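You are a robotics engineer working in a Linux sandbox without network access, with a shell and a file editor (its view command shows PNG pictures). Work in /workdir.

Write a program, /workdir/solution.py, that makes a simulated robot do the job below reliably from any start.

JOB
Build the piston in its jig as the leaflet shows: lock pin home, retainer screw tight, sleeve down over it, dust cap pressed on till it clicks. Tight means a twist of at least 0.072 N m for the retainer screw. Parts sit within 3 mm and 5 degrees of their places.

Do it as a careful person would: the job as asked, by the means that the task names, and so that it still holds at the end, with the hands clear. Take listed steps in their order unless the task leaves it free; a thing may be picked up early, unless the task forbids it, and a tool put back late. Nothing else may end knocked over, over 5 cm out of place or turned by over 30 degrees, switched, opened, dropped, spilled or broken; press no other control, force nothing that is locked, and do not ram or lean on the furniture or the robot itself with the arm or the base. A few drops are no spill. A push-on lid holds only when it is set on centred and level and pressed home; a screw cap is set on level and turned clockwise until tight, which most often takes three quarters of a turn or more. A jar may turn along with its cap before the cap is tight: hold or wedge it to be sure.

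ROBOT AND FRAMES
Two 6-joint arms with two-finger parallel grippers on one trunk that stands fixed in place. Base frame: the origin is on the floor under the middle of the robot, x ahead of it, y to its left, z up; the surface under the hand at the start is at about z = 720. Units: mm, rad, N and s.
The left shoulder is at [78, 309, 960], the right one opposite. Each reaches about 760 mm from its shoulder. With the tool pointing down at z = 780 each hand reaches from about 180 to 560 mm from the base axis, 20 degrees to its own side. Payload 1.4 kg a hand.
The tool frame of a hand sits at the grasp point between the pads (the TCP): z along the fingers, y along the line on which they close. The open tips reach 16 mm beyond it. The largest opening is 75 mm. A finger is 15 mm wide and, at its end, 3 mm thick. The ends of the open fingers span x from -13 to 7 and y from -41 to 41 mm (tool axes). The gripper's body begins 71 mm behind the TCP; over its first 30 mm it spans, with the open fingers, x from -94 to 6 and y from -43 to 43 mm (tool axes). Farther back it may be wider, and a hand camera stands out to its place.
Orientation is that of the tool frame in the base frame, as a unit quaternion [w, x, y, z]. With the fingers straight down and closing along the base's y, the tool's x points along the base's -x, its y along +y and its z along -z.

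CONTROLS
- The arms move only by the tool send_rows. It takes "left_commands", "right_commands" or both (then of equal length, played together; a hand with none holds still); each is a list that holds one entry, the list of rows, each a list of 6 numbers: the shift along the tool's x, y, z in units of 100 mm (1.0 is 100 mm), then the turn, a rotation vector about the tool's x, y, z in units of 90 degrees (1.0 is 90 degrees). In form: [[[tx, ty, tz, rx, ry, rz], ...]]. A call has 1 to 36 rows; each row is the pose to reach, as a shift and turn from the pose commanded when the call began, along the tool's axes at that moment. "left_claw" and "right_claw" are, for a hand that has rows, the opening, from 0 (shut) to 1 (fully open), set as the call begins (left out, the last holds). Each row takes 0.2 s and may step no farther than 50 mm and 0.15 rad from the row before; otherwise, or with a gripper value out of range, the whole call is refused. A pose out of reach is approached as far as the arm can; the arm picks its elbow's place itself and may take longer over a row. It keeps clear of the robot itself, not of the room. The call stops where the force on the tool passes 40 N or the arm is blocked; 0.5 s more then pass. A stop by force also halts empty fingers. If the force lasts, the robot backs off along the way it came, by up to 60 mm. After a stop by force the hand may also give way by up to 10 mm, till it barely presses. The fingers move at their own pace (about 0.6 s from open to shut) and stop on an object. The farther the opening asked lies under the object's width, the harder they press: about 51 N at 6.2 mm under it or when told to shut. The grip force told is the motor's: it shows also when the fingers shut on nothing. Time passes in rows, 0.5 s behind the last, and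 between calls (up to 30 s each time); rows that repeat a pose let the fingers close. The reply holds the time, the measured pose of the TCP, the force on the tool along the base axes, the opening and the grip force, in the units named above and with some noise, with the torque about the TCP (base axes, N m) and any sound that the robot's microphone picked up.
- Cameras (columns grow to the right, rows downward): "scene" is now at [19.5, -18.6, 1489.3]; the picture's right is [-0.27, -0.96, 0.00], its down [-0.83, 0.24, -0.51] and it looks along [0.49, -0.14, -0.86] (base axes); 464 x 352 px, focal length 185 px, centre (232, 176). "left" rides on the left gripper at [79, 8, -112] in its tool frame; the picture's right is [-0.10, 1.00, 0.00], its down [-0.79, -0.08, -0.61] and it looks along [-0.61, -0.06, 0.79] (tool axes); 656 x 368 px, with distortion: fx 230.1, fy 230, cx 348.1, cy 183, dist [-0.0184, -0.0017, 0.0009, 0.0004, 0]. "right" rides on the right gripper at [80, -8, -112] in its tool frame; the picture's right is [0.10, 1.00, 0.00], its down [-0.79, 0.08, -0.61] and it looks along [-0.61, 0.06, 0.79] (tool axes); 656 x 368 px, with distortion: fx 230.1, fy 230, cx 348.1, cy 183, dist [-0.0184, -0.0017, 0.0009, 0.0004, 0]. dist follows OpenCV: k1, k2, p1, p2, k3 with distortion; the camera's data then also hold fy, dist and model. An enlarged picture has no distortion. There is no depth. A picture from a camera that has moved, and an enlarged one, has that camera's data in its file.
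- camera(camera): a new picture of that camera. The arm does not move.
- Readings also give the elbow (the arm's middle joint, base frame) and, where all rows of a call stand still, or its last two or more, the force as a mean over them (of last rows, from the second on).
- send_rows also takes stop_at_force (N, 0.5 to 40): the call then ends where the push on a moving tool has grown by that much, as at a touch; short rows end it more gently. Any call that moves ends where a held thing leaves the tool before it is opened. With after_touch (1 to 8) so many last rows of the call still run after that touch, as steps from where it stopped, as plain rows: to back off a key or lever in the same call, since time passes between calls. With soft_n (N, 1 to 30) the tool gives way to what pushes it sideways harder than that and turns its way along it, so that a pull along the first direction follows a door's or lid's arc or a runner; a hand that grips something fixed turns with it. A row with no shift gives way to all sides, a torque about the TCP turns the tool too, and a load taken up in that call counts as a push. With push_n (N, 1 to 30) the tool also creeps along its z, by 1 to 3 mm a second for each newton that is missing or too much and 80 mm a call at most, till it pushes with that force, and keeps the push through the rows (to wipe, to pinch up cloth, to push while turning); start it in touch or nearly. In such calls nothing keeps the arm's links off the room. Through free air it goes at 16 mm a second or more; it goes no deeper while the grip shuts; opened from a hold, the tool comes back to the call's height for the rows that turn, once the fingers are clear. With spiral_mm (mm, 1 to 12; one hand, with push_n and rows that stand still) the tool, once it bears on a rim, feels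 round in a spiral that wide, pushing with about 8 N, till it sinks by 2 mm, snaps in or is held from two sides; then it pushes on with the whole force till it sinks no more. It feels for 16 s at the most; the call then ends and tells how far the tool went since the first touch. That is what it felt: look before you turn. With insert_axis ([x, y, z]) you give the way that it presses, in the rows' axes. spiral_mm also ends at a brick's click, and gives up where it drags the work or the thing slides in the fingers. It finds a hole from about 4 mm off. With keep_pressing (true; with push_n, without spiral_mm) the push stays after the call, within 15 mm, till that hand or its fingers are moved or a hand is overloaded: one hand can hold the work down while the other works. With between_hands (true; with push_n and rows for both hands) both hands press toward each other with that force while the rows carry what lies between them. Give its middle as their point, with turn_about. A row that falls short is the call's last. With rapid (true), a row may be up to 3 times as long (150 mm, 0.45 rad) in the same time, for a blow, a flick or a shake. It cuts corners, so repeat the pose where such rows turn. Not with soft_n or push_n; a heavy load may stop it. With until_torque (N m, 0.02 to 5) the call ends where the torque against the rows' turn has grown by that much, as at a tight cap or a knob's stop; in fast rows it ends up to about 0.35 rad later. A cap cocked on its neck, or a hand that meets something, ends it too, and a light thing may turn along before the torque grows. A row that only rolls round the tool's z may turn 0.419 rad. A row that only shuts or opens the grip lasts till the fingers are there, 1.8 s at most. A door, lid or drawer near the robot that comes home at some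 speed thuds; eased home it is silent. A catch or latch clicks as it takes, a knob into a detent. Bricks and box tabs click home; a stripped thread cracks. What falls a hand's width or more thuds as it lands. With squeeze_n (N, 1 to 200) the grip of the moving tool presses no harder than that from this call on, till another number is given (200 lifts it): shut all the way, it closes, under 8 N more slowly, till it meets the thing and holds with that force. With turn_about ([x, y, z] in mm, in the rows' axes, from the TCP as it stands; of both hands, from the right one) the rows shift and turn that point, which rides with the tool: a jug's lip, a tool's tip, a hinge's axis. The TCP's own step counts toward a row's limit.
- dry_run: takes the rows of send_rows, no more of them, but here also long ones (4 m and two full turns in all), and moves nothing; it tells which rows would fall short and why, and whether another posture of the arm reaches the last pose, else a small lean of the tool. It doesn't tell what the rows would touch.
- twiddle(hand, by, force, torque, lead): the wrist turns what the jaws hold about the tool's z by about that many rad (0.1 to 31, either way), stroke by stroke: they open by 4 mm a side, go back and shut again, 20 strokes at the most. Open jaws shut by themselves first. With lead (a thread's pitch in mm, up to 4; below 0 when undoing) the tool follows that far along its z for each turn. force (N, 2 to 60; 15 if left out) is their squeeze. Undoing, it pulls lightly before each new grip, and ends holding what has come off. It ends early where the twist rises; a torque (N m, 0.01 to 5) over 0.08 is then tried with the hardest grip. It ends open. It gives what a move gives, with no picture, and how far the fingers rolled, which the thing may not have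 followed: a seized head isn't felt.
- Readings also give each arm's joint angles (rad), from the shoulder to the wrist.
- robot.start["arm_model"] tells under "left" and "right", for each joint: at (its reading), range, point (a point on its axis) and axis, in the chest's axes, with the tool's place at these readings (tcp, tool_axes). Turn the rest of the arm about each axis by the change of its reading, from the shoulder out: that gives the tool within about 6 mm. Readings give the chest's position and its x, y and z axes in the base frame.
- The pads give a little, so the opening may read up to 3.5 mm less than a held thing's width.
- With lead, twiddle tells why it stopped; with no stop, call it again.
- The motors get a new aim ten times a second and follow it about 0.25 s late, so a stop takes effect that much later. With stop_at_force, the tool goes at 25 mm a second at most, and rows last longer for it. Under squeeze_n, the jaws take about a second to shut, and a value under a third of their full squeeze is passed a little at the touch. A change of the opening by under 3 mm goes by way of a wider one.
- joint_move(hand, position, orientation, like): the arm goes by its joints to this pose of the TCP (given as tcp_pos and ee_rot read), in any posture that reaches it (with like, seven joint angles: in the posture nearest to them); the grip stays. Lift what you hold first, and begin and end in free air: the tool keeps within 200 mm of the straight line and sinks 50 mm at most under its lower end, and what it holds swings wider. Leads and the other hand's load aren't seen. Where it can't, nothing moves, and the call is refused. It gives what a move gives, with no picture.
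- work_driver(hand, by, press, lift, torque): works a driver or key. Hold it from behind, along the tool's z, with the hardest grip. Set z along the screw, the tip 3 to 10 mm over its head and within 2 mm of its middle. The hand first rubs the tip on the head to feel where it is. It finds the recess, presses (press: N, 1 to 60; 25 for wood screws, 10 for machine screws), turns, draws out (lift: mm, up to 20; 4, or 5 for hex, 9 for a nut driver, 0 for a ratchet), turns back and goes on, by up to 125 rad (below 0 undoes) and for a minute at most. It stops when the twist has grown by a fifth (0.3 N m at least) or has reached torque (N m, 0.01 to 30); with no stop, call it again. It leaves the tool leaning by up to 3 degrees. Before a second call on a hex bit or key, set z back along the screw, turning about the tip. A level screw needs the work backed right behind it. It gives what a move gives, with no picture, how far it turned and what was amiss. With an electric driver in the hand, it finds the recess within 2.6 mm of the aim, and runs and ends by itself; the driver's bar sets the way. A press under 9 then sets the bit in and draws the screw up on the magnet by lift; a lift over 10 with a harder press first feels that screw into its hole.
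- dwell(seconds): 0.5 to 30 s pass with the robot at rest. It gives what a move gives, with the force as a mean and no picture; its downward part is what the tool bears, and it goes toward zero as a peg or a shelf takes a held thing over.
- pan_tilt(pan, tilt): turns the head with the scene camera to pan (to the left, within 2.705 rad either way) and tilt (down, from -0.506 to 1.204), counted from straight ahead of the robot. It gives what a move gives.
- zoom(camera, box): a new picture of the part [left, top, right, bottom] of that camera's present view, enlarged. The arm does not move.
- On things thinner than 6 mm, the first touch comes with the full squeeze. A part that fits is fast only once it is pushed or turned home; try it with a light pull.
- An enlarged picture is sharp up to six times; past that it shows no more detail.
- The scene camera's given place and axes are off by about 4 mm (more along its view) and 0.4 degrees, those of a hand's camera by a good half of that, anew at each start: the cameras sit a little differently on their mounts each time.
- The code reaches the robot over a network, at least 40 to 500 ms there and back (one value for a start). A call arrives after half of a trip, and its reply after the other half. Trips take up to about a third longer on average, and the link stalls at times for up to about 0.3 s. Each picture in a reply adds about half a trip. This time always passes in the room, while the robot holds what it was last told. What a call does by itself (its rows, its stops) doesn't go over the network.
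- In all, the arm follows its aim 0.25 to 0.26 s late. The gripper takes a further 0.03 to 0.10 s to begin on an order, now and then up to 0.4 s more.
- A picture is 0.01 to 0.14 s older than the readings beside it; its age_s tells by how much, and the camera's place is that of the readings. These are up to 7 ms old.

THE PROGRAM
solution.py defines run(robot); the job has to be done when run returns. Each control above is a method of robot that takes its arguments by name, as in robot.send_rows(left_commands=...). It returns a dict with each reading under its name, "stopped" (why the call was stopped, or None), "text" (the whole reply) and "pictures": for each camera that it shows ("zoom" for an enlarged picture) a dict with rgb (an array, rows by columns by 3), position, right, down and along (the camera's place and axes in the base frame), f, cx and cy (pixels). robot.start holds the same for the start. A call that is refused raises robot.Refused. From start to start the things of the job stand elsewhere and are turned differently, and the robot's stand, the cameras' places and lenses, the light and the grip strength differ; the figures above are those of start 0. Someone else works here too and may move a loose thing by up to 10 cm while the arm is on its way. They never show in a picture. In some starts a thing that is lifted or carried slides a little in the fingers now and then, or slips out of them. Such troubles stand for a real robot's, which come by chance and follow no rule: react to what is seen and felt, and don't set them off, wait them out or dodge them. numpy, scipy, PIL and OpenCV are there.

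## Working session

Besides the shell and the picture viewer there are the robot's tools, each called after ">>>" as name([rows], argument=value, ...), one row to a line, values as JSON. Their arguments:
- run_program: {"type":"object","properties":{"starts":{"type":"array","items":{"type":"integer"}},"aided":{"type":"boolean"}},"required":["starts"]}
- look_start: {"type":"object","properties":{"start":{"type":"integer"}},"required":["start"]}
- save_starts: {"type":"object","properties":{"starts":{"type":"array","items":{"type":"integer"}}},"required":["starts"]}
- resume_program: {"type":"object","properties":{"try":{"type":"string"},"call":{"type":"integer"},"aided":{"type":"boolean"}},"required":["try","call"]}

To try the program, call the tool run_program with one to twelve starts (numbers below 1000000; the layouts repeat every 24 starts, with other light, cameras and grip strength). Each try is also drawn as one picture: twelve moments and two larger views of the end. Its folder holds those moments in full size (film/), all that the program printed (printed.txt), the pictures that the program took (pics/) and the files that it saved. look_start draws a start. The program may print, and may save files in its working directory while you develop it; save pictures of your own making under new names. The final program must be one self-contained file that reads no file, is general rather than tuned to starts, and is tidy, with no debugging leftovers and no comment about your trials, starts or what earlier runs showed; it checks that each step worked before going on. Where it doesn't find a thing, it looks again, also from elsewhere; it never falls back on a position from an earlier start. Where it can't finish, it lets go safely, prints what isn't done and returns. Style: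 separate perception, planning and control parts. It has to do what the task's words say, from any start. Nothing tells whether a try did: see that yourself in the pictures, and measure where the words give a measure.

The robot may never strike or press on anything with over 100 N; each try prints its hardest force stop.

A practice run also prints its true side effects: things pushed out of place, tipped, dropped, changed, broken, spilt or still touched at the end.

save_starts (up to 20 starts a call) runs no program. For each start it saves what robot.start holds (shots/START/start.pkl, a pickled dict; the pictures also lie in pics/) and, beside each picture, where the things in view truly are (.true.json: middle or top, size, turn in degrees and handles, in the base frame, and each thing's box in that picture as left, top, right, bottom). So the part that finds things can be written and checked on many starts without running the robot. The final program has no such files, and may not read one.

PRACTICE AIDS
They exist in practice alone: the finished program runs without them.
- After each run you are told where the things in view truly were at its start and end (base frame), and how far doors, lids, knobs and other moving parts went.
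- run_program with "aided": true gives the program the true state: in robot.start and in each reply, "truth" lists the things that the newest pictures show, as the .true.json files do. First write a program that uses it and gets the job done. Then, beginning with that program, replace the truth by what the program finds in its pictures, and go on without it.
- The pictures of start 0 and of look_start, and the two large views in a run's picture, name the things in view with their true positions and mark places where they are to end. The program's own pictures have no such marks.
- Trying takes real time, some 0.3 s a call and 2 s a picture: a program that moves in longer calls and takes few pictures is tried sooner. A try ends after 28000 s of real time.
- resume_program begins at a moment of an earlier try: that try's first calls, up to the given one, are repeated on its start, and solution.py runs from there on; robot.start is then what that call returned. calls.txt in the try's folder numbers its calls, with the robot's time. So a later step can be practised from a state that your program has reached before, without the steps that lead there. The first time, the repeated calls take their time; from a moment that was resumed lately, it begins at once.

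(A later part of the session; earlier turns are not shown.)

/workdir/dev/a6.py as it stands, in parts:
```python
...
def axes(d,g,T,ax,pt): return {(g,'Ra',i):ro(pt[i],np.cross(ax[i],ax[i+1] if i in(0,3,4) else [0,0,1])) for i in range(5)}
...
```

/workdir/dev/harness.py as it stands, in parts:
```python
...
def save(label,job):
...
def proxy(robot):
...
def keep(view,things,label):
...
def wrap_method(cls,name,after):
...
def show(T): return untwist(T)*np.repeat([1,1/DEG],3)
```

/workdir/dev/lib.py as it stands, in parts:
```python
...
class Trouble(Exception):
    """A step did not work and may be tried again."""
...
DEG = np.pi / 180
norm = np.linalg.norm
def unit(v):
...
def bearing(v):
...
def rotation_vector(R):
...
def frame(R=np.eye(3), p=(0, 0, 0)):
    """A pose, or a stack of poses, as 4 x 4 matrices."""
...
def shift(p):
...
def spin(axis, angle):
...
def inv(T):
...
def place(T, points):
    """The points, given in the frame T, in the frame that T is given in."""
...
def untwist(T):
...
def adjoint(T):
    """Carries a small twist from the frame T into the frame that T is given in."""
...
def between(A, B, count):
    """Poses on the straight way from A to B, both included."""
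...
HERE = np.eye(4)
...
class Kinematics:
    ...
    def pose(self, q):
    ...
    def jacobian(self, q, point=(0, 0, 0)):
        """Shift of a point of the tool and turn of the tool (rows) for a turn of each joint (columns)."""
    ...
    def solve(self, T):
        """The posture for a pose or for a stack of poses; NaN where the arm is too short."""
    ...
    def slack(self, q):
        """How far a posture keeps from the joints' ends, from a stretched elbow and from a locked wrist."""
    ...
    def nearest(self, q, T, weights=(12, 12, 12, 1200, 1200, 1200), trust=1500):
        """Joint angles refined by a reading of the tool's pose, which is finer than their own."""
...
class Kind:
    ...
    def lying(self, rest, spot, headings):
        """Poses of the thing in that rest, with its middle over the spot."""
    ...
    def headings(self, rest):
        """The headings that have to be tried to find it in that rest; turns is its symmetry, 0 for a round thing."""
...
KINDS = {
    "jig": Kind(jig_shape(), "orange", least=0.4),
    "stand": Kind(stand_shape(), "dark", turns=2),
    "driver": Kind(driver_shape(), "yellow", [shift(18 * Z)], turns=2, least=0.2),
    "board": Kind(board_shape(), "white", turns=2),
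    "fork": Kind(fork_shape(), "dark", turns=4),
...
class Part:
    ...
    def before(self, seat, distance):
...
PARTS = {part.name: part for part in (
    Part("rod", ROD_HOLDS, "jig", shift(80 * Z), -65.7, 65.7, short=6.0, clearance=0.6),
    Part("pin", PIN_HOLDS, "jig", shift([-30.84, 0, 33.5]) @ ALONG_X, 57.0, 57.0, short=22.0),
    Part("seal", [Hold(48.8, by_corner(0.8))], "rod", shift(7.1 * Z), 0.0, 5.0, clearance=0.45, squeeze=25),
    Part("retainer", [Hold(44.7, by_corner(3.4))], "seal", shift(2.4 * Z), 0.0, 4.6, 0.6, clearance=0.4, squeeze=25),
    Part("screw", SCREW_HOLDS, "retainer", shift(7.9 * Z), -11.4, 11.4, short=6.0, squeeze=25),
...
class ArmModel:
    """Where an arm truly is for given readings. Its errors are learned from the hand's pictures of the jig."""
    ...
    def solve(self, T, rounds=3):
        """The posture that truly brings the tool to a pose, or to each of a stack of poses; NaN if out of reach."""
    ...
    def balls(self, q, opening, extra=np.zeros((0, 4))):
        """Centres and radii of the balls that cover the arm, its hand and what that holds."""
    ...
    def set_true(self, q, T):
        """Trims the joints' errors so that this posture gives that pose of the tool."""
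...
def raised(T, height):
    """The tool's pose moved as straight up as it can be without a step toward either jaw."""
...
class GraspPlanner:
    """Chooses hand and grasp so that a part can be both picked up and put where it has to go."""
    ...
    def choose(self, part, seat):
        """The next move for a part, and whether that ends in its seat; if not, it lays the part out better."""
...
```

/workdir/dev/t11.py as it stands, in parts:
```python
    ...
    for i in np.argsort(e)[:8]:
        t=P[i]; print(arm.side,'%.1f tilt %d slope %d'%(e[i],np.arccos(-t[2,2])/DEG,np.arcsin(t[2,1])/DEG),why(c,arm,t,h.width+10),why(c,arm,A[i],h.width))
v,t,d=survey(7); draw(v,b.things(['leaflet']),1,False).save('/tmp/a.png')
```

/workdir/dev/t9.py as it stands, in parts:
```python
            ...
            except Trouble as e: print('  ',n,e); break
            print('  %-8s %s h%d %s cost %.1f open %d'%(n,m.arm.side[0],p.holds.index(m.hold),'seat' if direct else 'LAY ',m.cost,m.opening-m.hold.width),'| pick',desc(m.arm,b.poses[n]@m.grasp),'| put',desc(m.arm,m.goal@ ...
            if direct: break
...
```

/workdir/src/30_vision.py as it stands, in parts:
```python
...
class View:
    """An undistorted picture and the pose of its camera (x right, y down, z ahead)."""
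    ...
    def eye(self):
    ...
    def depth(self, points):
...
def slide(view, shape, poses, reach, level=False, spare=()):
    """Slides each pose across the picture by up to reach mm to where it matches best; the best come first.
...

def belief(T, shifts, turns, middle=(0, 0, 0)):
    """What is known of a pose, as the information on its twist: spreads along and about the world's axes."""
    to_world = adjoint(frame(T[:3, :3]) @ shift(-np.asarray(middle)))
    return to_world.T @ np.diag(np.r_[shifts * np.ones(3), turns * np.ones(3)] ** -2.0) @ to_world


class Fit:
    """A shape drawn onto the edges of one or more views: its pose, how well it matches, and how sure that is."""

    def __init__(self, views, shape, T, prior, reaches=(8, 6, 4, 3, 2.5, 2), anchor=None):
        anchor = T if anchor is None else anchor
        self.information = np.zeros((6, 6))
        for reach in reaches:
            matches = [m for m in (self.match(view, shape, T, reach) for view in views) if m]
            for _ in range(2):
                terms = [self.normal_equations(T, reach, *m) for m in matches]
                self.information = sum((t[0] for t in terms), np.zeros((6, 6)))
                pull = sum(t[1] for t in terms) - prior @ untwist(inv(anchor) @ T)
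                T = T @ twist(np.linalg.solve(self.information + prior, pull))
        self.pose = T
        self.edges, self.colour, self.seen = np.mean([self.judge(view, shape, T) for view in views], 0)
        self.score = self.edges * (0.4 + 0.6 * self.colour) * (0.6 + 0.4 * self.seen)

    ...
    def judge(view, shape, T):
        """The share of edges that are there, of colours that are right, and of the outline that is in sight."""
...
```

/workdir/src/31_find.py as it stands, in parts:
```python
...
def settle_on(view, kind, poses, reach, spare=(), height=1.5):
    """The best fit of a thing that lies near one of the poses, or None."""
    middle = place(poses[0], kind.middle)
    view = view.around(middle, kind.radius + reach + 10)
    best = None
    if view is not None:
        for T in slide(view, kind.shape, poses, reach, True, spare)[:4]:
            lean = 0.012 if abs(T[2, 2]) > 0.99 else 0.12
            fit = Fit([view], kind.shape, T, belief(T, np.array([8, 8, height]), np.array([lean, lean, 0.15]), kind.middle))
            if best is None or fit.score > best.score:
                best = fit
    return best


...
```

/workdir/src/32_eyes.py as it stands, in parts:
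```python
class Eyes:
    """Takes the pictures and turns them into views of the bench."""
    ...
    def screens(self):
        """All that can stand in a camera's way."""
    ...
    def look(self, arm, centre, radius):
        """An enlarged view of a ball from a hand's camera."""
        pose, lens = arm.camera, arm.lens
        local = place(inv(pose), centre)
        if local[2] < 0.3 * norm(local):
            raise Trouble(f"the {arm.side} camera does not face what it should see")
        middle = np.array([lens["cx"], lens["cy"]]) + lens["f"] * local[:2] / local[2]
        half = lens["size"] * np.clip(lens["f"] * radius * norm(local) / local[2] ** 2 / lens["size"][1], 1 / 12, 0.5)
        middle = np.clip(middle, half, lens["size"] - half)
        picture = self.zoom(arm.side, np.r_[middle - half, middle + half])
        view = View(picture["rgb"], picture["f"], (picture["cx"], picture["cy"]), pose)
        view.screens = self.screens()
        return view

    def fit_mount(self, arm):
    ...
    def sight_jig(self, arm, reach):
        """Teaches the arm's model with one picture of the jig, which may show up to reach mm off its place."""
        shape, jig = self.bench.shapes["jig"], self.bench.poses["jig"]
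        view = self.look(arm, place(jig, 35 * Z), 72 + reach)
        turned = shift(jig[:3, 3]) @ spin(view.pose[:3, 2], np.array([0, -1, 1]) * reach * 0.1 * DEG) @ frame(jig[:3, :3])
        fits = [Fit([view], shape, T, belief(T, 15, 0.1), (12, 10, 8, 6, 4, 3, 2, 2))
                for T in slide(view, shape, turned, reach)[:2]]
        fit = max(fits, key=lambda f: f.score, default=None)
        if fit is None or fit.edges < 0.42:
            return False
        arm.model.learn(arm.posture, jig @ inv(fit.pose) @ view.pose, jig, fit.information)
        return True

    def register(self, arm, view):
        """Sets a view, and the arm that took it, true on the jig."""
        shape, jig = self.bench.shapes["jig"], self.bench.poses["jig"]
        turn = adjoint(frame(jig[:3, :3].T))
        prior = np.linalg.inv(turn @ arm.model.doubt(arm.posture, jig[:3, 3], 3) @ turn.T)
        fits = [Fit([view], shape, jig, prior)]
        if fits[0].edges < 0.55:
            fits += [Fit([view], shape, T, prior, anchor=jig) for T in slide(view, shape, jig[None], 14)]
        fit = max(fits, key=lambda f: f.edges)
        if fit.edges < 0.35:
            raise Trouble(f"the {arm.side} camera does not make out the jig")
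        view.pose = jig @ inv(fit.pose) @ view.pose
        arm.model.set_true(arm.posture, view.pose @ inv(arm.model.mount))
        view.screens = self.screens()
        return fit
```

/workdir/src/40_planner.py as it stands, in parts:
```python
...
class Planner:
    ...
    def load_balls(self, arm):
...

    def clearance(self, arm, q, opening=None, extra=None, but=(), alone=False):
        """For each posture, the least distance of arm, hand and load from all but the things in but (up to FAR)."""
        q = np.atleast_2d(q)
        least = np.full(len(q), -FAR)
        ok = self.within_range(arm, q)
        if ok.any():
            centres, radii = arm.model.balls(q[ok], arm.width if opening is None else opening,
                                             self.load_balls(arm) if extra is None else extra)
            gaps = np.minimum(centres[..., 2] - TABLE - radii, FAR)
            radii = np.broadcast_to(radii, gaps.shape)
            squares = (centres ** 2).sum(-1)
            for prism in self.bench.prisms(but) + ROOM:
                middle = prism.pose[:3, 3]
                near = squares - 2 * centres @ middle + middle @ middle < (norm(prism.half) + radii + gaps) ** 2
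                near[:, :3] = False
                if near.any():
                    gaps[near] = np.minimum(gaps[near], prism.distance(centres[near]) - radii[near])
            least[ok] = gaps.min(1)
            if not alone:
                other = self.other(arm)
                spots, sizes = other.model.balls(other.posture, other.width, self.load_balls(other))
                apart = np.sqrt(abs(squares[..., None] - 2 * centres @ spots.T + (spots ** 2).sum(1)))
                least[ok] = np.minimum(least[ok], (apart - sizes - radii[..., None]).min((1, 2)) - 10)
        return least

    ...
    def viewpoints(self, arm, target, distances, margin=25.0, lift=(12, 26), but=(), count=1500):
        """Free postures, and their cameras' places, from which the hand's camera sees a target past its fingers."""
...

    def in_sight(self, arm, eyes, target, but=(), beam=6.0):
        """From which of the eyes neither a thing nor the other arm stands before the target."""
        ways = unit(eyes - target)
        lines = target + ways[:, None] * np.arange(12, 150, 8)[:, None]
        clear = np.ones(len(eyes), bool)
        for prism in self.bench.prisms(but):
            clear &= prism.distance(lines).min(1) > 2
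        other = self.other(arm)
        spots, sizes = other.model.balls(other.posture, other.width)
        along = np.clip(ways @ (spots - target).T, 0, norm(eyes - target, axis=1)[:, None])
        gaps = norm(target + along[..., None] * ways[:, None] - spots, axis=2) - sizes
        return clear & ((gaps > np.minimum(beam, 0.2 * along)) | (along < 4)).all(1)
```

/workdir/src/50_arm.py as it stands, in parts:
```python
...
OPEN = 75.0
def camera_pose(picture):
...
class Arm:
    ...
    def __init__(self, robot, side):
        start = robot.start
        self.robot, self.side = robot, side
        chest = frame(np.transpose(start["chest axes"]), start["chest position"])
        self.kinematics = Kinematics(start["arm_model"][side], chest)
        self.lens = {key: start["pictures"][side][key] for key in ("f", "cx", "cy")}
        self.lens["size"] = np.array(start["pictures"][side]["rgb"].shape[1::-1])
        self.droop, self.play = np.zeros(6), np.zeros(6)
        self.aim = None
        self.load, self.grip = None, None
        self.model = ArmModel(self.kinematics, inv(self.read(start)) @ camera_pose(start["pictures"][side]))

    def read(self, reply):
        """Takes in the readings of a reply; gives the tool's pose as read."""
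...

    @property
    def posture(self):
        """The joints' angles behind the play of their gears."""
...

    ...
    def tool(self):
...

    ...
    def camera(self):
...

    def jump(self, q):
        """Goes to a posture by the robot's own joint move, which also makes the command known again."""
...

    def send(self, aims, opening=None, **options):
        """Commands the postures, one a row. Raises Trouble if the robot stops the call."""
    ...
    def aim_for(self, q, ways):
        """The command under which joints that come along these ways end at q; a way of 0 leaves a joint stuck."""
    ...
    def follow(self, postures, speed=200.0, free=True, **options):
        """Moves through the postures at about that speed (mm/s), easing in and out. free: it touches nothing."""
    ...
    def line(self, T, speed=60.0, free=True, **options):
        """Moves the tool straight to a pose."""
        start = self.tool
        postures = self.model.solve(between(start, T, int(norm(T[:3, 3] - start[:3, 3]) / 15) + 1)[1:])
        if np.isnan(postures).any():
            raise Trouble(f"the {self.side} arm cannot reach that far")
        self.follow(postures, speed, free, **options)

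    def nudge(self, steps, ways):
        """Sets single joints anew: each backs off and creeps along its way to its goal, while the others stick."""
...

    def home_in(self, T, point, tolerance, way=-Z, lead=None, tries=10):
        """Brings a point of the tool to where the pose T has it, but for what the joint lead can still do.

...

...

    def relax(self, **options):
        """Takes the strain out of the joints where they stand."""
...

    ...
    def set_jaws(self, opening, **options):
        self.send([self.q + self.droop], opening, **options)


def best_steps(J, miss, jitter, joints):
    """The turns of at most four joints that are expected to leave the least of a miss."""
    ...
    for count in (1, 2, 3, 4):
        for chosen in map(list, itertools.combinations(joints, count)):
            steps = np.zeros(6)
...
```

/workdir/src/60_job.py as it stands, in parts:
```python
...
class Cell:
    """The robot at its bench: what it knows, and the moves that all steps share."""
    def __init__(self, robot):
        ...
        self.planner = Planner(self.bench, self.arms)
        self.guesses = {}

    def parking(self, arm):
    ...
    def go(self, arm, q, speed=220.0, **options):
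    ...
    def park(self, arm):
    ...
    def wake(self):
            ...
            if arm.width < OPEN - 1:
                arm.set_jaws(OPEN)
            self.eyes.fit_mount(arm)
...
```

```bash
cd /workdir; python3 - <<'E'
p='src/30_vision.py'; s=open(p).read()
s=s.replace('''def belief(T, shifts, turns, middle=(0, 0, 0)):
    """What is known of a pose, as the information on its twist: spreads along and about the world's axes."""
    to_world = adjoint(frame(T[:3, :3]) @ shift(-np.asarray(middle)))
    return to_world.T @ np.diag(np.r_[shifts * np.ones(3), turns * np.ones(3)] ** -2.0) @ to_world
''','''def belief(T, shifts, turns, middle=(0, 0, 0), axes=HERE):
    """What is known of a pose, as the information on its twist, from its spreads along and about the given axes."""
    to_axes = adjoint(frame(axes[:3, :3].T @ T[:3, :3]) @ shift(-np.asarray(middle)))
    return to_axes.T @ np.diag(np.r_[shifts * np.ones(3), turns * np.ones(3)] ** -2.0) @ to_axes


NEAR, WIDE = (8, 6, 4, 3, 2.5, 2), (14, 11, 8, 6, 4, 3, 2.5, 2)
''')
s=s.replace("reaches=(8, 6, 4, 3, 2.5, 2), anchor=None","reaches=NEAR, anchor=None")
open(p,'w').write(s)

p='src/31_find.py'; s=open(p).read()
s=s.replace('''            fit = Fit([view], kind.shape, T, belief(T, np.array([8, 8, height]), np.array([lean, lean, 0.15]), kind.middle))
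''','''            prior = belief(T, np.array([8, 8, height]), np.array([lean, lean, 0.15]), kind.middle)
            fit = Fit([view], kind.shape, T, prior, WIDE if view.focal > 3 * view.depth(middle) else NEAR)
''')
open(p,'w').write(s)

p='src/32_eyes.py'; s=open(p).read()
s=s.replace('''        view = View(picture["rgb"], picture["f"], (picture["cx"], picture["cy"]), pose)
        view.screens = self.screens()
        return view
''','''        arm.read_camera(picture)
        view = View(picture["rgb"], picture["f"], (picture["cx"], picture["cy"]), arm.camera)
        view.screens = self.screens()
        return view
''')
s=s.replace("(12, 10, 8, 6, 4, 3, 2, 2))\n                for T","WIDE)\n                for T")
s+='''
    def examine(self, arm, name, reach=12.0):
        """Finds a loose thing anew in a hand's picture, within reach of where it is believed to lie."""
        kind, T, middle = KINDS[name], self.bench.poses[name], self.bench.middle(name)
        view = self.look(arm, middle, kind.radius + reach)
        turns = np.arange(-21, 22, 3) * DEG if len(kind.headings(T)) > 1 else np.zeros(1)
        fits = [settle_on(view, kind, shift(middle) @ spin(Z, turns) @ shift(-middle) @ T, reach, height=4)]
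        if not fits[0] or fits[0].score < 0.55:
            fits += [settle_on(view, kind, kind.lying(rest, middle, kind.headings(rest)), reach, height=4)
                     for rest in kind.rests]
        fit = max(filter(None, fits), key=lambda f: f.score, default=None)
        if fit is None or fit.score < 0.3:
            return False
        sunk = shift((middle - place(fit.pose, kind.middle)) * Z)
        arm.model.set_true(arm.posture, sunk @ arm.tool)
        self.bench.poses[name] = sunk @ fit.pose
        return True

    def fit_load(self, arm, views, shifts, turns, search=False):
        """Fits what a hand holds. With search it may have slid, or turned about the line between the pads."""
        shape, T = self.bench.shapes[arm.load], arm.tool @ arm.grip
        pinch = place(inv(arm.grip), 9 * Z)
        starts = [T]
        if search:
            pivots = arm.tool @ shift(9 * Z) @ spin(Y, np.arange(-30, 31, 3) * DEG) @ shift(-9 * Z) @ arm.grip
            starts += slide(views[0], shape, pivots, 8)[:3]
        fits = [Fit(views, shape, start, belief(start, shifts, turns, pinch, arm.tool), WIDE) for start in starts]
        return max(fits, key=lambda fit: fit.score + 0.02 * (fit is fits[0]))

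    def check_grip(self, arm):
        """Measures how a part sits in the hand."""
        kind = KINDS[arm.load]
        view = self.look(arm, place(arm.tool @ arm.grip, kind.middle), kind.radius + 6)
        fit = self.fit_load(arm, [view], np.array([2.5, 0.7, 2.5]), np.array([0.04, 0.12, 0.04]), True)
        if fit.edges > 0.3:
            arm.grip = inv(arm.tool) @ fit.pose
        return fit.edges > 0.3

    def views_of(self, arms, point, radius):
        """Views of a ball near the jig from the hands that can be set true on the jig."""
        jig = place(self.bench.poses["jig"], 35 * Z)
        views = []
        for arm in arms:
            try:
                self.register(arm, self.look(arm, (jig + point) / 2, 60 + norm(jig - point) / 2))
                views.append(self.look(arm, point, radius))
            except Trouble:
                continue
        if not views:
            raise Trouble("no camera makes out the jig")
        for view in views:
            view.screens = self.screens()
        return views

    def fit_seated(self, name, views, shifts=(0.7, 0.7, 0.3), turns=(0.005, 0.005, 0.02)):
        T = self.bench.poses[name]
        return Fit(views, self.bench.shapes[name], T, belief(T, np.array(shifts), np.array(turns)), WIDE)

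    def measure(self, arm, observers, part):
        """Measures where a held part is, and the thing that it goes onto, from two sides."""
        T, kind = arm.tool @ arm.grip, KINDS[part.name]
        size = min(kind.radius, 45)
        views = self.views_of([arm, *observers], place(T, part.tip + unit(kind.middle - part.tip) * 0.5 * size), size + 16)
        if part.on != "jig":
            base = self.fit_seated(part.on, views)
            if base.edges > 0.4:
                self.bench.poses[part.on] = base.pose
        fit = self.fit_load(arm, views, 1.5, 0.04)
        if fit.edges < 0.5:
            fit = self.fit_load(arm, views, 1.5, 0.04, True)
        if fit.edges < 0.3:
            raise Trouble(f"the {part.name} is not to be seen in the hand")
        arm.grip = inv(arm.tool) @ fit.pose
'''
open(p,'w').write(s)

p='src/50_arm.py'; s=open(p).read()
s=s.replace('''        self.model = ArmModel(self.kinematics, inv(self.read(start)) @ camera_pose(start["pictures"][side]))
''','''        self.reserved = []
        self.given_mount = inv(self.read(start)) @ camera_pose(start["pictures"][side])
        self.model = ArmModel(self.kinematics, self.given_mount)
''')
s=s.replace('''    @property
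    def posture(self):''','''    def read_camera(self, picture):
        """The camera's place in a picture shows whether the arm has crept since the last readings."""
        self.q = self.kinematics.nearest(self.q, camera_pose(picture) @ inv(self.given_mount))

    @property
    def posture(self):''')
a=s.index("    def home_in("); b=s.index("    def relax(")
s=s[:a]+'''    def lead_joint(self, point, way):
        """The joint that alone carries a point of the tool most nearly along a way, and its turn for each mm of it."""
        J = self.kinematics.jacobian(self.posture, point)[:3]
        lead = np.argmax(abs(way @ unit(J.T).T) * (norm(J, axis=0) > 120) + [0, 0.05, 0, 0, 0, 0])
        return lead, 1 / (way @ J[:, lead])

    def miss(self, T, point, way, gap):
        """How far the tool is from standing a gap before the pose T, on the lead joint's arc; and the joints' effect on it."""
        lead, rate = self.lead_joint(point, way)
        now = self.model.tool(self.posture + np.eye(6)[lead] * rate * gap)
        J = self.kinematics.jacobian(self.posture, point)
        miss = np.r_[place(T, point) - place(now, point), rotation_vector(T[:3, :3] @ now[:3, :3].T)]
        weights = np.diag(np.repeat([1.0, 0.3 / DEG], 3))
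        weights[:3, :3] -= 0.8 * np.outer(unit(J[:3, lead]), unit(J[:3, lead]))
        return weights @ miss, weights @ J

    def line_up(self, T, point, way, gap, tolerance, tries=10):
        """Sets the tool so that one joint alone can carry it into the pose T. Gives whether it had to move."""
        for attempt in range(tries):
            miss, J = self.miss(T, point, way, gap)
            if max(norm(miss[:3]), 0.8 * norm(miss[3:])) < tolerance * (1 + 0.06 * attempt):
                return attempt > 0
            if attempt == 0 and norm(miss) > 3 or norm(miss) > 6:
                lead, rate = self.lead_joint(point, way)
                self.line(self.model.tool(self.reach_for(T) - np.eye(6)[lead] * rate * gap))
            else:
                along = way @ unit(self.kinematics.jacobian(self.posture, point)[:3].T).T
                self.nudge(best_steps(J, miss, self.JITTER), np.where(abs(along) > 0.25, np.sign(along), 1))
        return True

    def advance(self, T, point, way, beyond=0.0):
        """Turns the lead joint alone, until a point of the tool is as far along the way as T has it, or beyond."""
        lead, rate = self.lead_joint(point, way)
        steps = np.eye(6)[lead] * rate * (self.behind(T, point, way) + beyond)
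        self.send(self.aim_for(np.linspace(self.posture, self.posture + steps, 7), np.sign(steps)))

    def behind(self, T, point, way):
        return way @ (place(T, point) - place(self.tool, point))

'''+s[b:]
s=s.replace('''        start = self.tool
        postures = self.model.solve(between(start, T, int(norm(T[:3, 3] - start[:3, 3]) / 15) + 1)[1:])
        if np.isnan(postures).any():
            raise Trouble(f"the {self.side} arm cannot reach that far")
        self.follow(postures, speed, free, **options)
''','''        start = self.tool
        poses = between(start, T, int(norm(T[:3, 3] - start[:3, 3]) / 15) + 1)[1:]
        self.follow(self.reach_for(poses), speed, free, **options)
''')
s=s.replace('''    def jump(self, q):''','''    def reach_for(self, T):
        q = self.model.solve(T)
        if np.isnan(q).any():
            raise Trouble(f"the {self.side} arm cannot reach that far")
        return q

    def jump(self, q):''')
s=s.replace('''        self.send([self.q + self.droop], opening, **options)''','''        self.send([self.q + self.droop] * 7, opening, **options)''')
s=s.replace("def best_steps(J, miss, jitter, joints):","def best_steps(J, miss, jitter):").replace("itertools.combinations(joints, count)","itertools.combinations(range(6), count)")
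open(p,'w').write(s)

p='src/40_planner.py'; s=open(p).read()
s=s.replace('''    def clearance(self''','''    def taken_up_by(self, arm):
        """The balls that cover an arm where it is and where it is about to go."""
        spots, sizes = arm.model.balls(np.array([arm.posture, *arm.reserved]), arm.width, self.load_balls(arm))
        return spots.reshape(-1, 3), np.tile(sizes, len(spots))

    def clearance(self''')
s=s.replace('''                other = self.other(arm)
                spots, sizes = other.model.balls(other.posture, other.width, self.load_balls(other))
''','''                spots, sizes = self.taken_up_by(self.other(arm))
''')
s=s.replace('''    def in_sight(self''','''    def lookout(self, arm, target, but):
        """A posture from which a hand sees the target from low down and across the other hand's line of sight."""
        across = bearing(self.other(arm).camera[:3, 3] - target)
        for margin in (30, 18):
            q, eyes = self.viewpoints(arm, target, (165, 260), margin, but=but, count=3000)
            if len(q):
                way = unit(eyes - target)
                cost = 2 * np.cos(bearing(way) - across) ** 2 + 6 * (way[:, 2] - 0.42) ** 2 + norm(eyes - target, axis=1) / 120
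                cost += 2 * np.maximum(way[:, 0] - 0.2, 0) + 0.15 / arm.kinematics.slack(q)
                return q[cost.argmin()]
        return None

    def in_sight(self''')
open(p,'w').write(s)

p='src/60_job.py'; s=open(p).read()
s=s.replace('''        self.guesses = {}
''','''        self.grasps = GraspPlanner(self.planner)
        self.guesses = {}
''')
open(p,'w').write(s)
E
cat > src/61_handling.py <<'E'
class Handling:
    """Picks parts up, lays them out and sets them into their seats."""

    SIGHT, GAP = 50.0, 4.0

    def __init__(self, cell):
        self.cell, self.bench, self.eyes, self.planner = cell, cell.bench, cell.eyes, cell.planner

    def seat_of(self, part):
        return self.bench.poses[part.on] @ part.seat

    def fetch(self, part):
        """Ends with the part in a hand that can seat it; gives that hand's move."""
        for _ in range(5):
            move, seats = self.approach(part)
            self.pick_up(move, part)
            if seats:
                return move
            self.lay_down(move, part)
        raise Trouble(f"the {part.name} does not come to lie so that it can be taken")

    def approach(self, part):
        """Chooses a grasp and looks at the part from above it, until the look bears the choice out."""
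        for _ in range(4):
            move, seats = self.cell.grasps.choose(part, self.seat_of(part))
            arm, believed = move.arm, self.bench.poses[part.name]
            self.cell.park(self.planner.other(arm))
            if arm.width < OPEN - 1:
                arm.set_jaws(OPEN)
            above = arm.model.solve(np.array([raised(believed @ move.grasp, h) for h in self.SIGHT + np.arange(0, 50, 15)]))
            self.cell.go(arm, above[np.minimum(self.planner.clearance(arm, above), 10).argmax()])
            if not self.eyes.examine(arm, part.name):
                self.cell.search(part.name)
                continue
            change = untwist(inv(believed @ move.grasp) @ self.bench.poses[part.name] @ move.grasp)
            if norm(change[:3]) < 12 and norm(change[3:]) < 6 * DEG:
                return move, seats
        raise Trouble(f"the {part.name} is not to be found")

    def pick_up(self, move, part):
        arm, name = move.arm, part.name
        T = self.bench.poses[name] @ move.grasp
        way, tips = unit(T[:3, 3] - raised(T, 1)[:3, 3]), 12 * Z
        arm.line(raised(T, GraspPlanner.LIFT), opening=move.opening)
        arm.line(raised(T, 8), 40)
        arm.line_up(T, tips, way, 8, part.clearance + 0.5)
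        arm.advance(T, tips, way)
        if arm.behind(T, tips, way) > 1:
            arm.advance(T, tips, way)
        grip = inv(arm.tool) @ self.bench.poses[name]
        arm.set_jaws(0, squeeze_n=part.squeeze)
        if not -4.5 < arm.width - move.hold.width < 2.5:
            self.let_go(arm, move.opening)
            raise Trouble(f"the fingers did not shut on the {name} as they should")
        arm.load, arm.grip = name, shift(-place(grip @ move.grasp, tips) * Y) @ grip
        del self.bench.poses[name]
        arm.line(shift(GraspPlanner.LIFT * Z) @ arm.tool, 40, False)
        self.eyes.check_grip(arm)

    def let_go(self, arm, opening):
        """Opens the fingers and draws them away from what they held."""
        if arm.load:
            self.bench.poses[arm.load] = arm.tool @ arm.grip
        arm.relax()
        arm.set_jaws(opening)
        arm.load = None
        arm.line(raised(arm.tool, GraspPlanner.LIFT + 10), 40, False)

    def lay_down(self, move, part):
        arm = move.arm
        self.cell.go(arm, arm.reach_for(shift(GraspPlanner.LIFT * Z) @ move.goal @ inv(arm.grip)), 150)
        self.eyes.check_grip(arm)
        arm.line(shift(-Z) @ move.goal @ inv(arm.grip), 30, False)
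        self.let_go(arm, move.opening)
        self.bench.poses[part.name] = move.goal

    def watch(self, arm, target, but):
        """Brings the other hand to where it sees the target; gives the hands that now watch."""
        other = self.planner.other(arm)
        q = self.planner.lookout(other, target, but)
        if q is None:
            return []
        self.cell.go(other, q)
        return [other]

    def insert(self, move, part):
        """Sets the part that a hand holds into its seat, up to where the fingers have to let go."""
        arm, local = move.arm, inv(self.bench.poses[part.on]) @ move.goal
        way = move.goal[:3, :3] @ part.inward

        def tool_at(distance):
            return part.before(self.bench.poses[part.on] @ local, distance) @ inv(arm.grip)

        def left():
            return arm.behind(tool_at(0), place(arm.grip, part.tip), way)

        self.cell.go(arm, arm.reach_for(tool_at(part.entry + 14)), 150)
        arm.reserved = [arm.reach_for(tool_at(part.short))]
        observers = self.watch(arm, place(part.before(move.goal, part.entry + 3), part.tip), [part.on])
        arm.reserved = []
        for attempt in range(6):
            for _ in range(4):
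                self.eyes.measure(arm, observers, part)
                if not arm.line_up(tool_at(part.entry - 0.7), place(arm.grip, part.tip), way, self.GAP, part.clearance):
                    break
            first = max(part.entry - 5, part.short)
            arm.advance(tool_at(first), place(arm.grip, part.tip), way, 2.0)
            if left() < max(part.entry - 2.5, part.short + 1.5):
                if left() > part.short + 2:
                    arm.line(tool_at(part.short - 1), 25, False)
                self.eyes.measure(arm, observers, part)
                if left() < part.short + 3:
                    return observers
            arm.line(tool_at(part.entry + self.GAP + 2), 30, False)
        raise Trouble(f"the {part.name} does not go in")
E
cat >> dev/harness.py <<'E'
def log(*a): print('[%d %.0fs]'%(PX.n,PX.clock),*a,flush=True)
def before_method(cls,name,before):
    f=getattr(cls,name)
    def g(*a,**k):
        before(*a,**k); return f(*a,**k)
    setattr(cls,name,g)
LOOKS=[]
def instrument(views=True):
    wrap_method(Eyes,'look',lambda v,e,arm,*a: LOOKS.append((v,arm.side)))
    def flush(e,names,label,last=4):
        if views:
            for v,side in LOOKS[-last:]:
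                th=[(e.bench.shapes[n],e.bench.poses[n]) for n in names if n in e.bench.poses]+[(e.bench.shapes[a.load],a.tool@a.grip) for a in e.arms if a.load]
                keep(v,th,label+'_'+side[0])
        LOOKS.clear()
    globals()['flush']=flush
    f0=Eyes.examine
    def examine(e,arm,name,*a):
        T=e.bench.poses[name]; t=arm.tool; r=f0(e,arm,name,*a); U=e.bench.poses[name]
        log('examine',name,arm.side,r,'moved',place(U,KINDS[name].middle)-place(T,KINDS[name].middle),'turn',rotation_vector(U[:3,:3]@T[:3,:3].T)/DEG,'dz %.1f'%(arm.tool-t)[2,3],'score %.2f'%Fit([LOOKS[-1][0]],KINDS[name].shape,shift((t-arm.tool)[:3,3])@U,np.eye(6),()).score)
        LOOKS[-1][0].pose=arm.camera; flush(e,[name],'ex_'+name,1); return r
    Eyes.examine=examine
    def fl(fit,e,arm,views,*a):
        log('  load',arm.load,len(views),'edges',np.array([Fit.judge(v,e.bench.shapes[arm.load],fit.pose)[0] for v in views]),'change',show(fit.pose@inv(arm.tool@arm.grip))[3:],place(fit.pose,PARTS[arm.load].tip)-place(arm.tool@arm.grip,PARTS[arm.load].tip),'w %.1f'%arm.width)
    wrap_method(Eyes,'fit_load',fl)
    wrap_method(Eyes,'fit_seated',lambda fit,e,name,views,*a,**k: log('  seated',name,'edges',np.array([Fit.judge(v,e.bench.shapes[name],fit.pose)[0] for v in views]),'at',place(inv(e.bench.poses['jig']),fit.pose[:3,3]),'axis',(fit.pose[:3,2]@e.bench.poses['jig'][:3,:3])/DEG))
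    wrap_method(Eyes,'register',lambda fit,e,arm,v: log('  reg',arm.side,'%.2f'%fit.edges,show(inv(e.bench.poses['jig'])@fit.pose)))
    wrap_method(Eyes,'check_grip',lambda r,e,arm: flush(e,[],'grip_'+arm.load,1))
    def me(r,e,arm,obs,part):
        flush(e,['jig',part.on],'me_'+part.name); T=inv(e.bench.poses[part.on]@part.seat)@arm.tool@arm.grip
        log('measure',part.name,'tip',place(T,part.tip)-part.tip,'axis',T[:2,2]/DEG,'spin %.1f'%(bearing(T[:3,0])/DEG))
    wrap_method(Eyes,'measure',me)
    wrap_method(Arm,'line_up',lambda r,arm,T,p,way,gap,*a: log('line_up',r,'lead',arm.lead_joint(p,way)[0],'miss',arm.miss(T,p,way,gap)[0]))
    wrap_method(Arm,'advance',lambda r,arm,T,p,way,*a: log('advance',a,'off',place(arm.tool,p)-place(T,p),'rot',rotation_vector(arm.tool[:3,:3]@T[:3,:3].T)/DEG))
    wrap_method(Arm,'line',lambda r,arm,T,*a,**k: log('line',arm.side[0],'off',(arm.tool-T)[:3,3],'rot',rotation_vector(arm.tool[:3,:3]@T[:3,:3].T)/DEG))
    wrap_method(Arm,'set_jaws',lambda r,arm,o,**k: log('jaws',arm.side[0],o,'->',arm.width))
    def ch(r,g,part,seat):
        m=r[0]; d=lambda T:'tilt %d slope %d'%(np.arccos(-T[2,2])/DEG*np.sign(-T[2,0]),abs(np.arcsin(T[2,1]))/DEG)
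        log('choose',part.name,m.arm.side,'hold',part.holds.index(m.hold),'seat' if r[1] else 'LAY','cost %.1f'%m.cost,'spare %d'%(m.opening-m.hold.width),d(g.bench.poses[part.name]@m.grasp),'|',d(m.goal@m.grasp))
    wrap_method(GraspPlanner,'choose',ch)
E
cat > dev/e2.py <<'E'
def run(robot):
    c=Cell(proxy(robot)); c.wake(); save('woken',c); instrument(); h=Handling(c)
    p=PARTS['rod']; m=h.fetch(p); obs=h.insert(m,p); h.let_go(m.arm,m.hold.width+10); c.bench.poses['rod']=m.goal
    v=c.eyes.views_of([m.arm]+obs,m.goal[:3,3],35); f=c.eyes.fit_seated('rod',v,(1.5,1.5,1.5),(.03,.03,.03)); c.bench.poses['rod']=f.pose; flush(c.eyes,['jig','rod'],'done_rod')
    save('rod',c)
E
python3 build.py dev/harness.py dev/e2.py
```

```text
2021 lines
```

>>> run_program(starts=[0])

```text
start 0: the program ran to its end; ended at 505 s after 209 calls; force stops 0; side effects: none; picture: runs/020_start0/film.png
truly, at the start (base frame, mm): piston rod middle [392.0, -110.0, 741.0], turned 134.0 degrees; lock pin middle [450.0, 129.0, 729.0], turned -172.0 degrees; cup seal middle [421.0, -346.0, 745.0], turned -57.0 degrees; cup retainer middle [465.0, -413.0, 745.0], turned -57.0 degrees; flanged sleeve middle [620.0, 140.0, 746.0], turned -94.0 degrees; retainer screw middle [528.0, -54.0, 728.0], turned 20.0 degrees; dust cap middle [557.0, 221.0, 730.0], turned 96.0 degrees; white seal board middle [435.0, -367.0, 733.0], turned -57.0 degrees; electric cross screwdriver middle [599.0, -400.0, 879.0], turned -90.0 degrees; way bar (green end pushed in: it drives in; red: o middle [594.0, -400.0, 828.0], slid to 5.0 (shut -5.0, open 5.0); piston fork middle [580.0, 50.0, 758.0], turned -90.0 degrees
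truly, at the end (base frame, mm): piston rod middle [520.0, -150.0, 773.0], turned 90.0 degrees; lock pin middle [450.0, 129.0, 729.0], turned -172.0 degrees; cup seal middle [421.0, -346.0, 745.0], turned -57.0 degrees; cup retainer middle [465.0, -413.0, 745.0], turned -57.0 degrees; flanged sleeve middle [620.0, 140.0, 746.0], turned -94.0 degrees; retainer screw middle [528.0, -54.0, 728.0], turned 20.0 degrees; dust cap middle [557.0, 221.0, 730.0], turned 96.0 degrees; piston fork middle [580.0, 50.0, 758.0], turned -90.0 degrees; electric cross screwdriver middle [599.0, -400.0, 879.0], turned -90.0 degrees; white seal board middle [435.0, -367.0, 733.0], turned -57.0 degrees; leaflet middle [845.0, 31.0, 853.0], turned -77.0 degrees
truly, parts that move: way bar (green end pushed in: it drives in; red: o slides from -5 (shut) to 5 (open) mm: 5 at the start, 5 to 5 on the way, 5 at the end; electric cross screwdriver shaft turns from 0 (shut) to 360 (open) degrees: -0 at the start, -0 to -0 on the way, -0 at the end
.57  3.99 66.49] axis [-0.2  -4.18] spin -179.7
[157 398s] line r off [-2.3  -1.7  -3.55] rot [ 0.22  1.17 -0.23]
[166 422s] line_up True lead 1 miss [ 0.46 -0.64 -0.32  0.04 -0.42 -0.03]
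[167 422s]   reg right 0.59 [ 0.33  0.84  0.82  0.1  -0.08  0.04]
[169 422s]   reg left 0.73 [ 0.16  0.11  0.24  0.   -0.03  0.01]
[170 422s]   load rod 2 edges [0.38 0.46] change [ 0.4  -0.26  1.56] [0.23 0.45 0.01] w 45.8
[170 422s]   load rod 2 edges [0.53 0.45] change [ 0.24 -0.07  0.24] [0.02 0.31 0.05] w 45.8
[170 422s] measure rod tip [ 1.98  0.36 68.88] axis [ 0.83 -0.08] spin -179.8
[173 434s] line_up True lead 1 miss [ 0.08 -0.19 -0.52  0.04 -0.13 -0.41]
[174 434s]   reg right 0.57 [-0.15 -0.22 -0.01 -0.02  0.04 -0.02]
[176 434s]   reg left 0.73 [ 0.02  0.08  0.01  0.   -0.    0.  ]
[177 434s]   load rod 2 edges [0.5  0.46] change [-0.38 -0.06 -0.24] [ 0.06 -0.11 -0.16] w 45.8
[177 434s]   load rod 2 edges [0.5  0.46] change [-0.38 -0.06 -0.24] [ 0.06 -0.11 -0.16] w 45.8
[177 434s] measure rod tip [ 2.96  0.44 70.84] axis [-0.21  0.4 ] spin -178.9
[187 464s] line_up True lead 1 miss [ 1.47 -0.49 -0.49  0.2  -0.11 -0.8 ]
[188 464s]   reg right 0.56 [ 0.14  0.12 -0.02 -0.   -0.03  0.02]
[190 464s]   reg left 0.73 [ 0.01 -0.06  0.02 -0.02 -0.   -0.01]
[191 464s]   load rod 2 edges [0.51 0.47] change [ 0.1  -0.05  0.1 ] [0.05 0.18 0.11] w 45.8
[191 464s]   load rod 2 edges [0.51 0.47] change [ 0.1  -0.05  0.1 ] [0.05 0.18 0.11] w 45.8
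[191 464s] measure rod tip [ 0.83  0.47 68.64] axis [-0.24  0.49] spin -177.3
[196 481s] line_up True lead 1 miss [ 0.02  0.06 -0.65  0.17 -0.06 -0.88]
[197 484s] advance (2.0,) off [-1.34  0.03  0.7 ] rot [-0.64  0.89  2.96]
[198 492s] line r off [-1.56  0.69  2.74] rot [ 1.13  0.82 -0.27]
[199 492s]   reg right 0.48 [-1.66  1.69 -0.43  0.09  0.24  0.15]
[201 492s]   reg left 0.63 [ 0.13 -0.19  0.06 -0.03 -0.03 -0.  ]
[202 492s]   load rod 2 edges [0.41 0.52] change [-1.03  0.96 -0.05] [-0.21 -0.55 -0.28] w 45.8
[202 492s]   load rod 2 edges [0.41 0.52] change [-1.03  0.96 -0.05] [-0.21 -0.55 -0.28] w 45.8
[202 492s] measure rod tip [-0.58 -0.1   5.48] axis [ 1.56 -0.04] spin 179.5
[204 500s] jaws r 57.1 -> 56.8
[205 502s] line r off [-1.82 -0.03 -0.44] rot [-0.01  0.46 -0.02]
[206 502s]   reg right 0.50 [ 0.63 -0.74 -0.87 -0.09 -0.12  0.01]
[208 502s]   reg left 0.69 [ 0.18  0.04  0.06  0.03 -0.04 -0.01]
[209 502s]   seated rod edges [0.56 0.57] at [ 0.43  0.05 80.05] axis [-0.08  0.63 57.29]
== checkpoint rod call 209 t 502 cpu 100
```

```bash
cd /workdir; grep -v "reg " runs/020_start0/printed.txt | cut -c1-150 | head -50; cd dev; python3 vw.py 020 '*ex_' '*grip' '*done' -c 2 -s 1
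```

```text
== checkpoint woken call 51 t 174 cpu 46
[51 174s] choose rod right hold 0 seat cost 4.1 spare 17 tilt -45 slope 1 | tilt 40 slope 0
[53 182s] examine rod right True moved [-1.34 -0.62  0.  ] turn [-0.79  1.63 -0.28] dz 2.8 score 0.34
[54 184s] line r off [ 0.05 -1.8   1.05] rot [-0.62 -0.19 -0.18]
[55 187s] line r off [1.9  1.03 0.12] rot [-0.04 -0.43  0.16]
[56 188s] line r off [-0.27 -2.08 -0.56] rot [-0.33 -0.1  -0.3 ]
[57 191s] line_up True lead 1 miss [-0.05  0.3  -0.89  0.15 -0.2  -0.21]
[58 193s] advance () off [0.74 0.43 3.92] rot [-0.55  0.58  0.72]
[59 195s] advance () off [0.82 0.13 3.92] rot [-0.52  0.53  0.59]
[60 197s] jaws r 0 -> 45.7
[61 200s] line r off [-2.86 -4.56 -3.75] rot [-0.95  0.65 -0.07]
[62 200s]   load rod 1 edges [0.46] change [-1.73  1.31  1.42] [2.49 0.38 1.02] w 45.7
[69 223s]   load rod 2 edges [0.45 0.35] change [-1.05 -0.07 -0.33] [ 0.63 -2.6   0.39] w 45.7
[69 223s]   load rod 2 edges [0.45 0.43] change [-1.58 -0.01 -0.16] [ 0.61 -3.96  0.52] w 45.7
[69 223s] measure rod tip [-4.21 -6.3  69.96] axis [1.23 2.53] spin 179.6
[70 230s] line r off [-0.69 -0.84 -3.66] rot [-0.24  0.6  -0.25]
[76 245s] line_up True lead 1 miss [ 0.54 -0.2  -0.33  0.07  0.18 -0.65]
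[80 245s]   load rod 2 edges [0.42 0.43] change [-0.02 -0.05 -0.28] [-0.12 -0.53  0.05] w 45.7
[80 245s]   load rod 2 edges [0.42 0.43] change [-0.02 -0.05 -0.28] [-0.12 -0.53  0.05] w 45.7
[80 245s] measure rod tip [ 3.2   0.05 69.31] axis [-1.51  0.14] spin -178.1
[88 270s] line_up True lead 1 miss [ 0.71  0.06 -0.46  0.1  -0.16 -0.37]
[92 270s]   load rod 2 edges [0.41 0.51] change [ 0.49  0.79 -0.44] [-0.77  0.64  0.11] w 45.7
[92 270s]   load rod 2 edges [0.41 0.51] change [ 0.49  0.79 -0.44] [-0.77  0.64  0.11] w 45.7
[92 270s] measure rod tip [ 1.07  0.87 70.12] axis [ 0.77 -0.31] spin -179.3
[94 280s] line_up True lead 1 miss [ 0.29 -0.07 -0.3  -0.07 -0.23 -0.43]
[98 280s]   load rod 2 edges [0.44 0.52] change [ 0.2  -0.25  0.17] [0.33 0.07 0.11] w 45.7
[98 280s]   load rod 2 edges [0.44 0.52] change [ 0.2  -0.25  0.17] [0.33 0.07 0.11] w 45.7
[98 280s] measure rod tip [ 2.58  0.39 69.86] axis [-0.05 -0.57] spin -178.4
[103 298s] line_up True lead 1 miss [ 0.43 -0.27  0.35 -0.13 -0.47 -0.23]
[104 300s] advance (2.0,) off [0.44 0.01 1.64] rot [0.42 1.35 0.85]
[105 307s] line r off [ 1.55 16.27 41.9 ] rot [ 5.48  0.42 -1.64]
[109 307s]   load rod 2 edges [0.36 0.25] change [-0.23  1.41  0.23] [-1.78 -1.05 -0.06] w 45.7
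[109 307s]   load rod 2 edges [0.57 0.47] change [-21.47   2.33   0.59] [ -2.4  -24.87   2.93] w 45.7
[109 307s] measure rod tip [ 0.73 -0.14 51.74] axis [ 2.36 15.53] spin 178.6
[110 318s] line r off [ -1.08   6.33 -15.99] rot [-1.72  0.65  0.48]
[114 318s]   load rod 2 edges [0.57 0.46] change [-0.67 -0.4   0.17] [-0.91 -0.61 -0.16] w 45.8
[114 318s] measure rod tip [-0.37  1.71 53.55] axis [-0.1   2.47] spin -179.5
[115 322s] line r off [ -1.66   3.97 -15.12] rot [-2.24  0.34  0.67]
[118 329s] line r off [-2.29  0.35  3.  ] rot [0.53 0.19 0.26]
[124 344s] line_up True lead 1 miss [ 0.8  -0.1   0.05 -0.13  0.1  -0.39]
[128 344s]   load rod 2 edges [0.52 0.46] change [ 1.11  0.12 -0.1 ] [-0.12  1.06  0.1 ] w 45.8
[128 344s]   load rod 2 edges [0.52 0.46] change [ 1.11  0.12 -0.1 ] [-0.12  1.06  0.1 ] w 45.8
[128 344s] measure rod tip [-0.31  0.9  66.8 ] axis [-0.52 -1.55] spin -178.9
[133 362s] line_up True lead 1 miss [ 0.37 -0.52 -0.15 -0.37 -0.17 -0.21]
[137 362s]   load rod 2 edges [0.58 0.48] change [ 0.09 -0.48  0.22] [ 0.14  0.16 -0.07] w 45.8
[137 362s] measure rod tip [ 2.24  0.7  68.72] axis [-0.51 -1.36] spin -179.1
[139 369s] line_up True lead 1 miss [ 0.19 -0.07 -0.47 -0.32  0.08 -0.4 ]
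[143 369s]   load rod 2 edges [0.57 0.51] change [ 0.28 -0.    0.05] [-0.03  0.45  0.07] w 45.8
[143 369s] measure rod tip [ 4.04  0.28 70.73] axis [-1.13 -1.42] spin -178.7
[145 377s] line_up True lead 1 miss [-0.18 -0.2   0.11 -0.37 -0.24 -0.19]
001_c53_ex_rod_r.pkl 002_c62_grip_rod_r.pkl 063_c209_done_rod_r.pkl 064_c209_done_rod_r.pkl 065_c209_done_rod_l.pkl 066_c209_done_rod_l.pkl 
```

View /tmp/a.png

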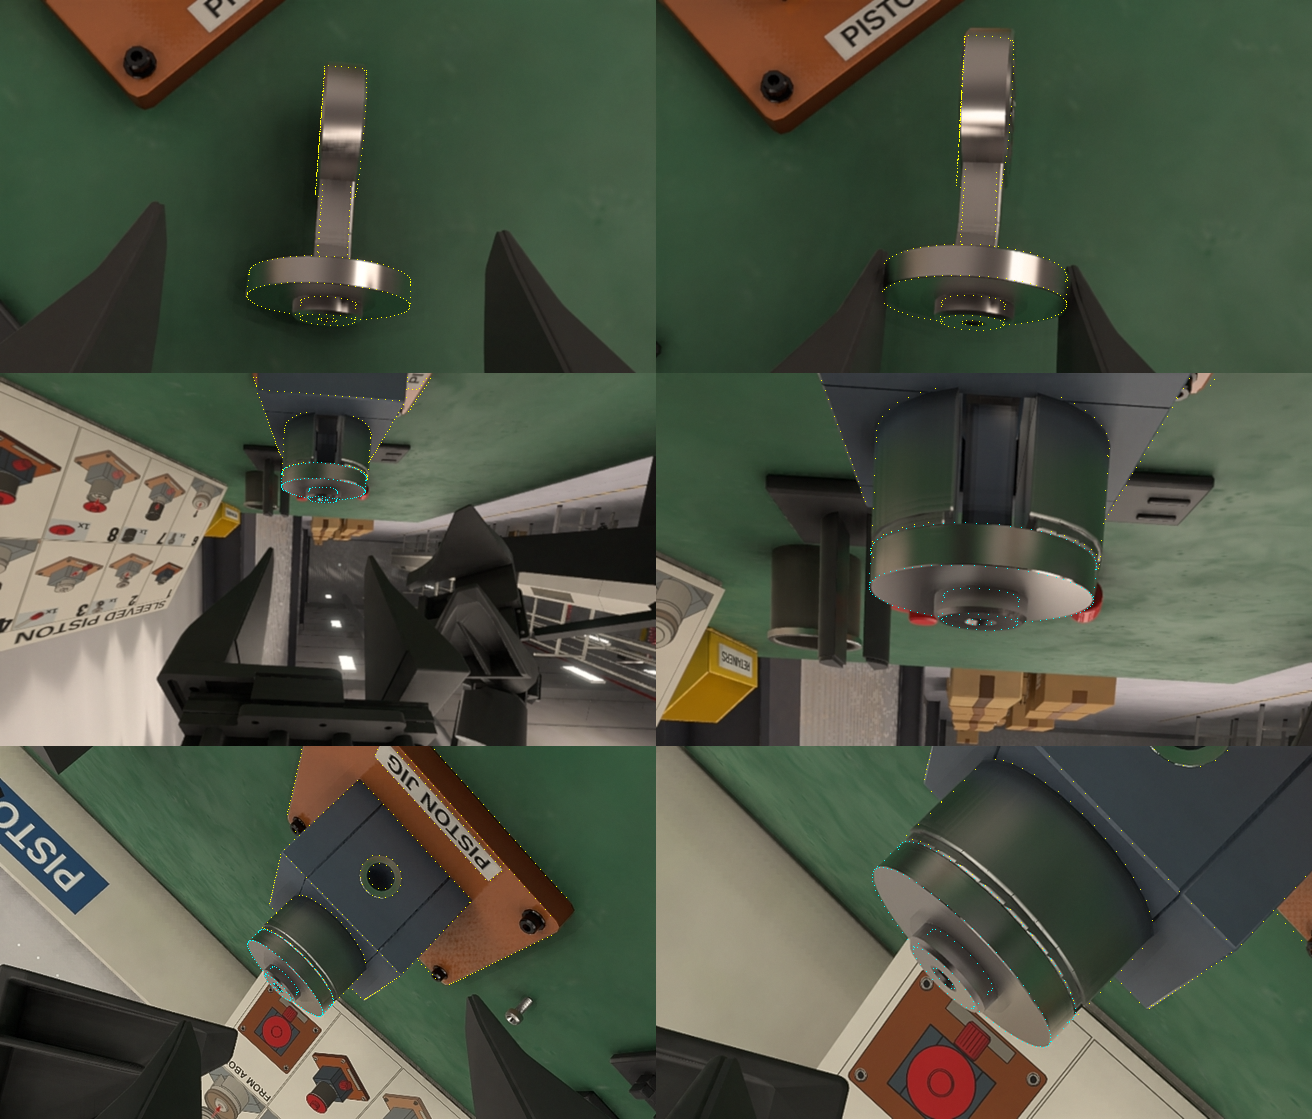

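```bash
cd /workdir/dev; python3 vw.py 020 '*c98_' '*c109_' -c 2 -s 1
```

```text
015_c98_me_rod_r.pkl 016_c98_me_rod_r.pkl 017_c98_me_rod_l.pkl 018_c98_me_rod_l.pkl 019_c109_me_rod_r.pkl 020_c109_me_rod_r.pkl 021_c109_me_rod_l.pkl 022_c109_me_rod_l.pkl 
```

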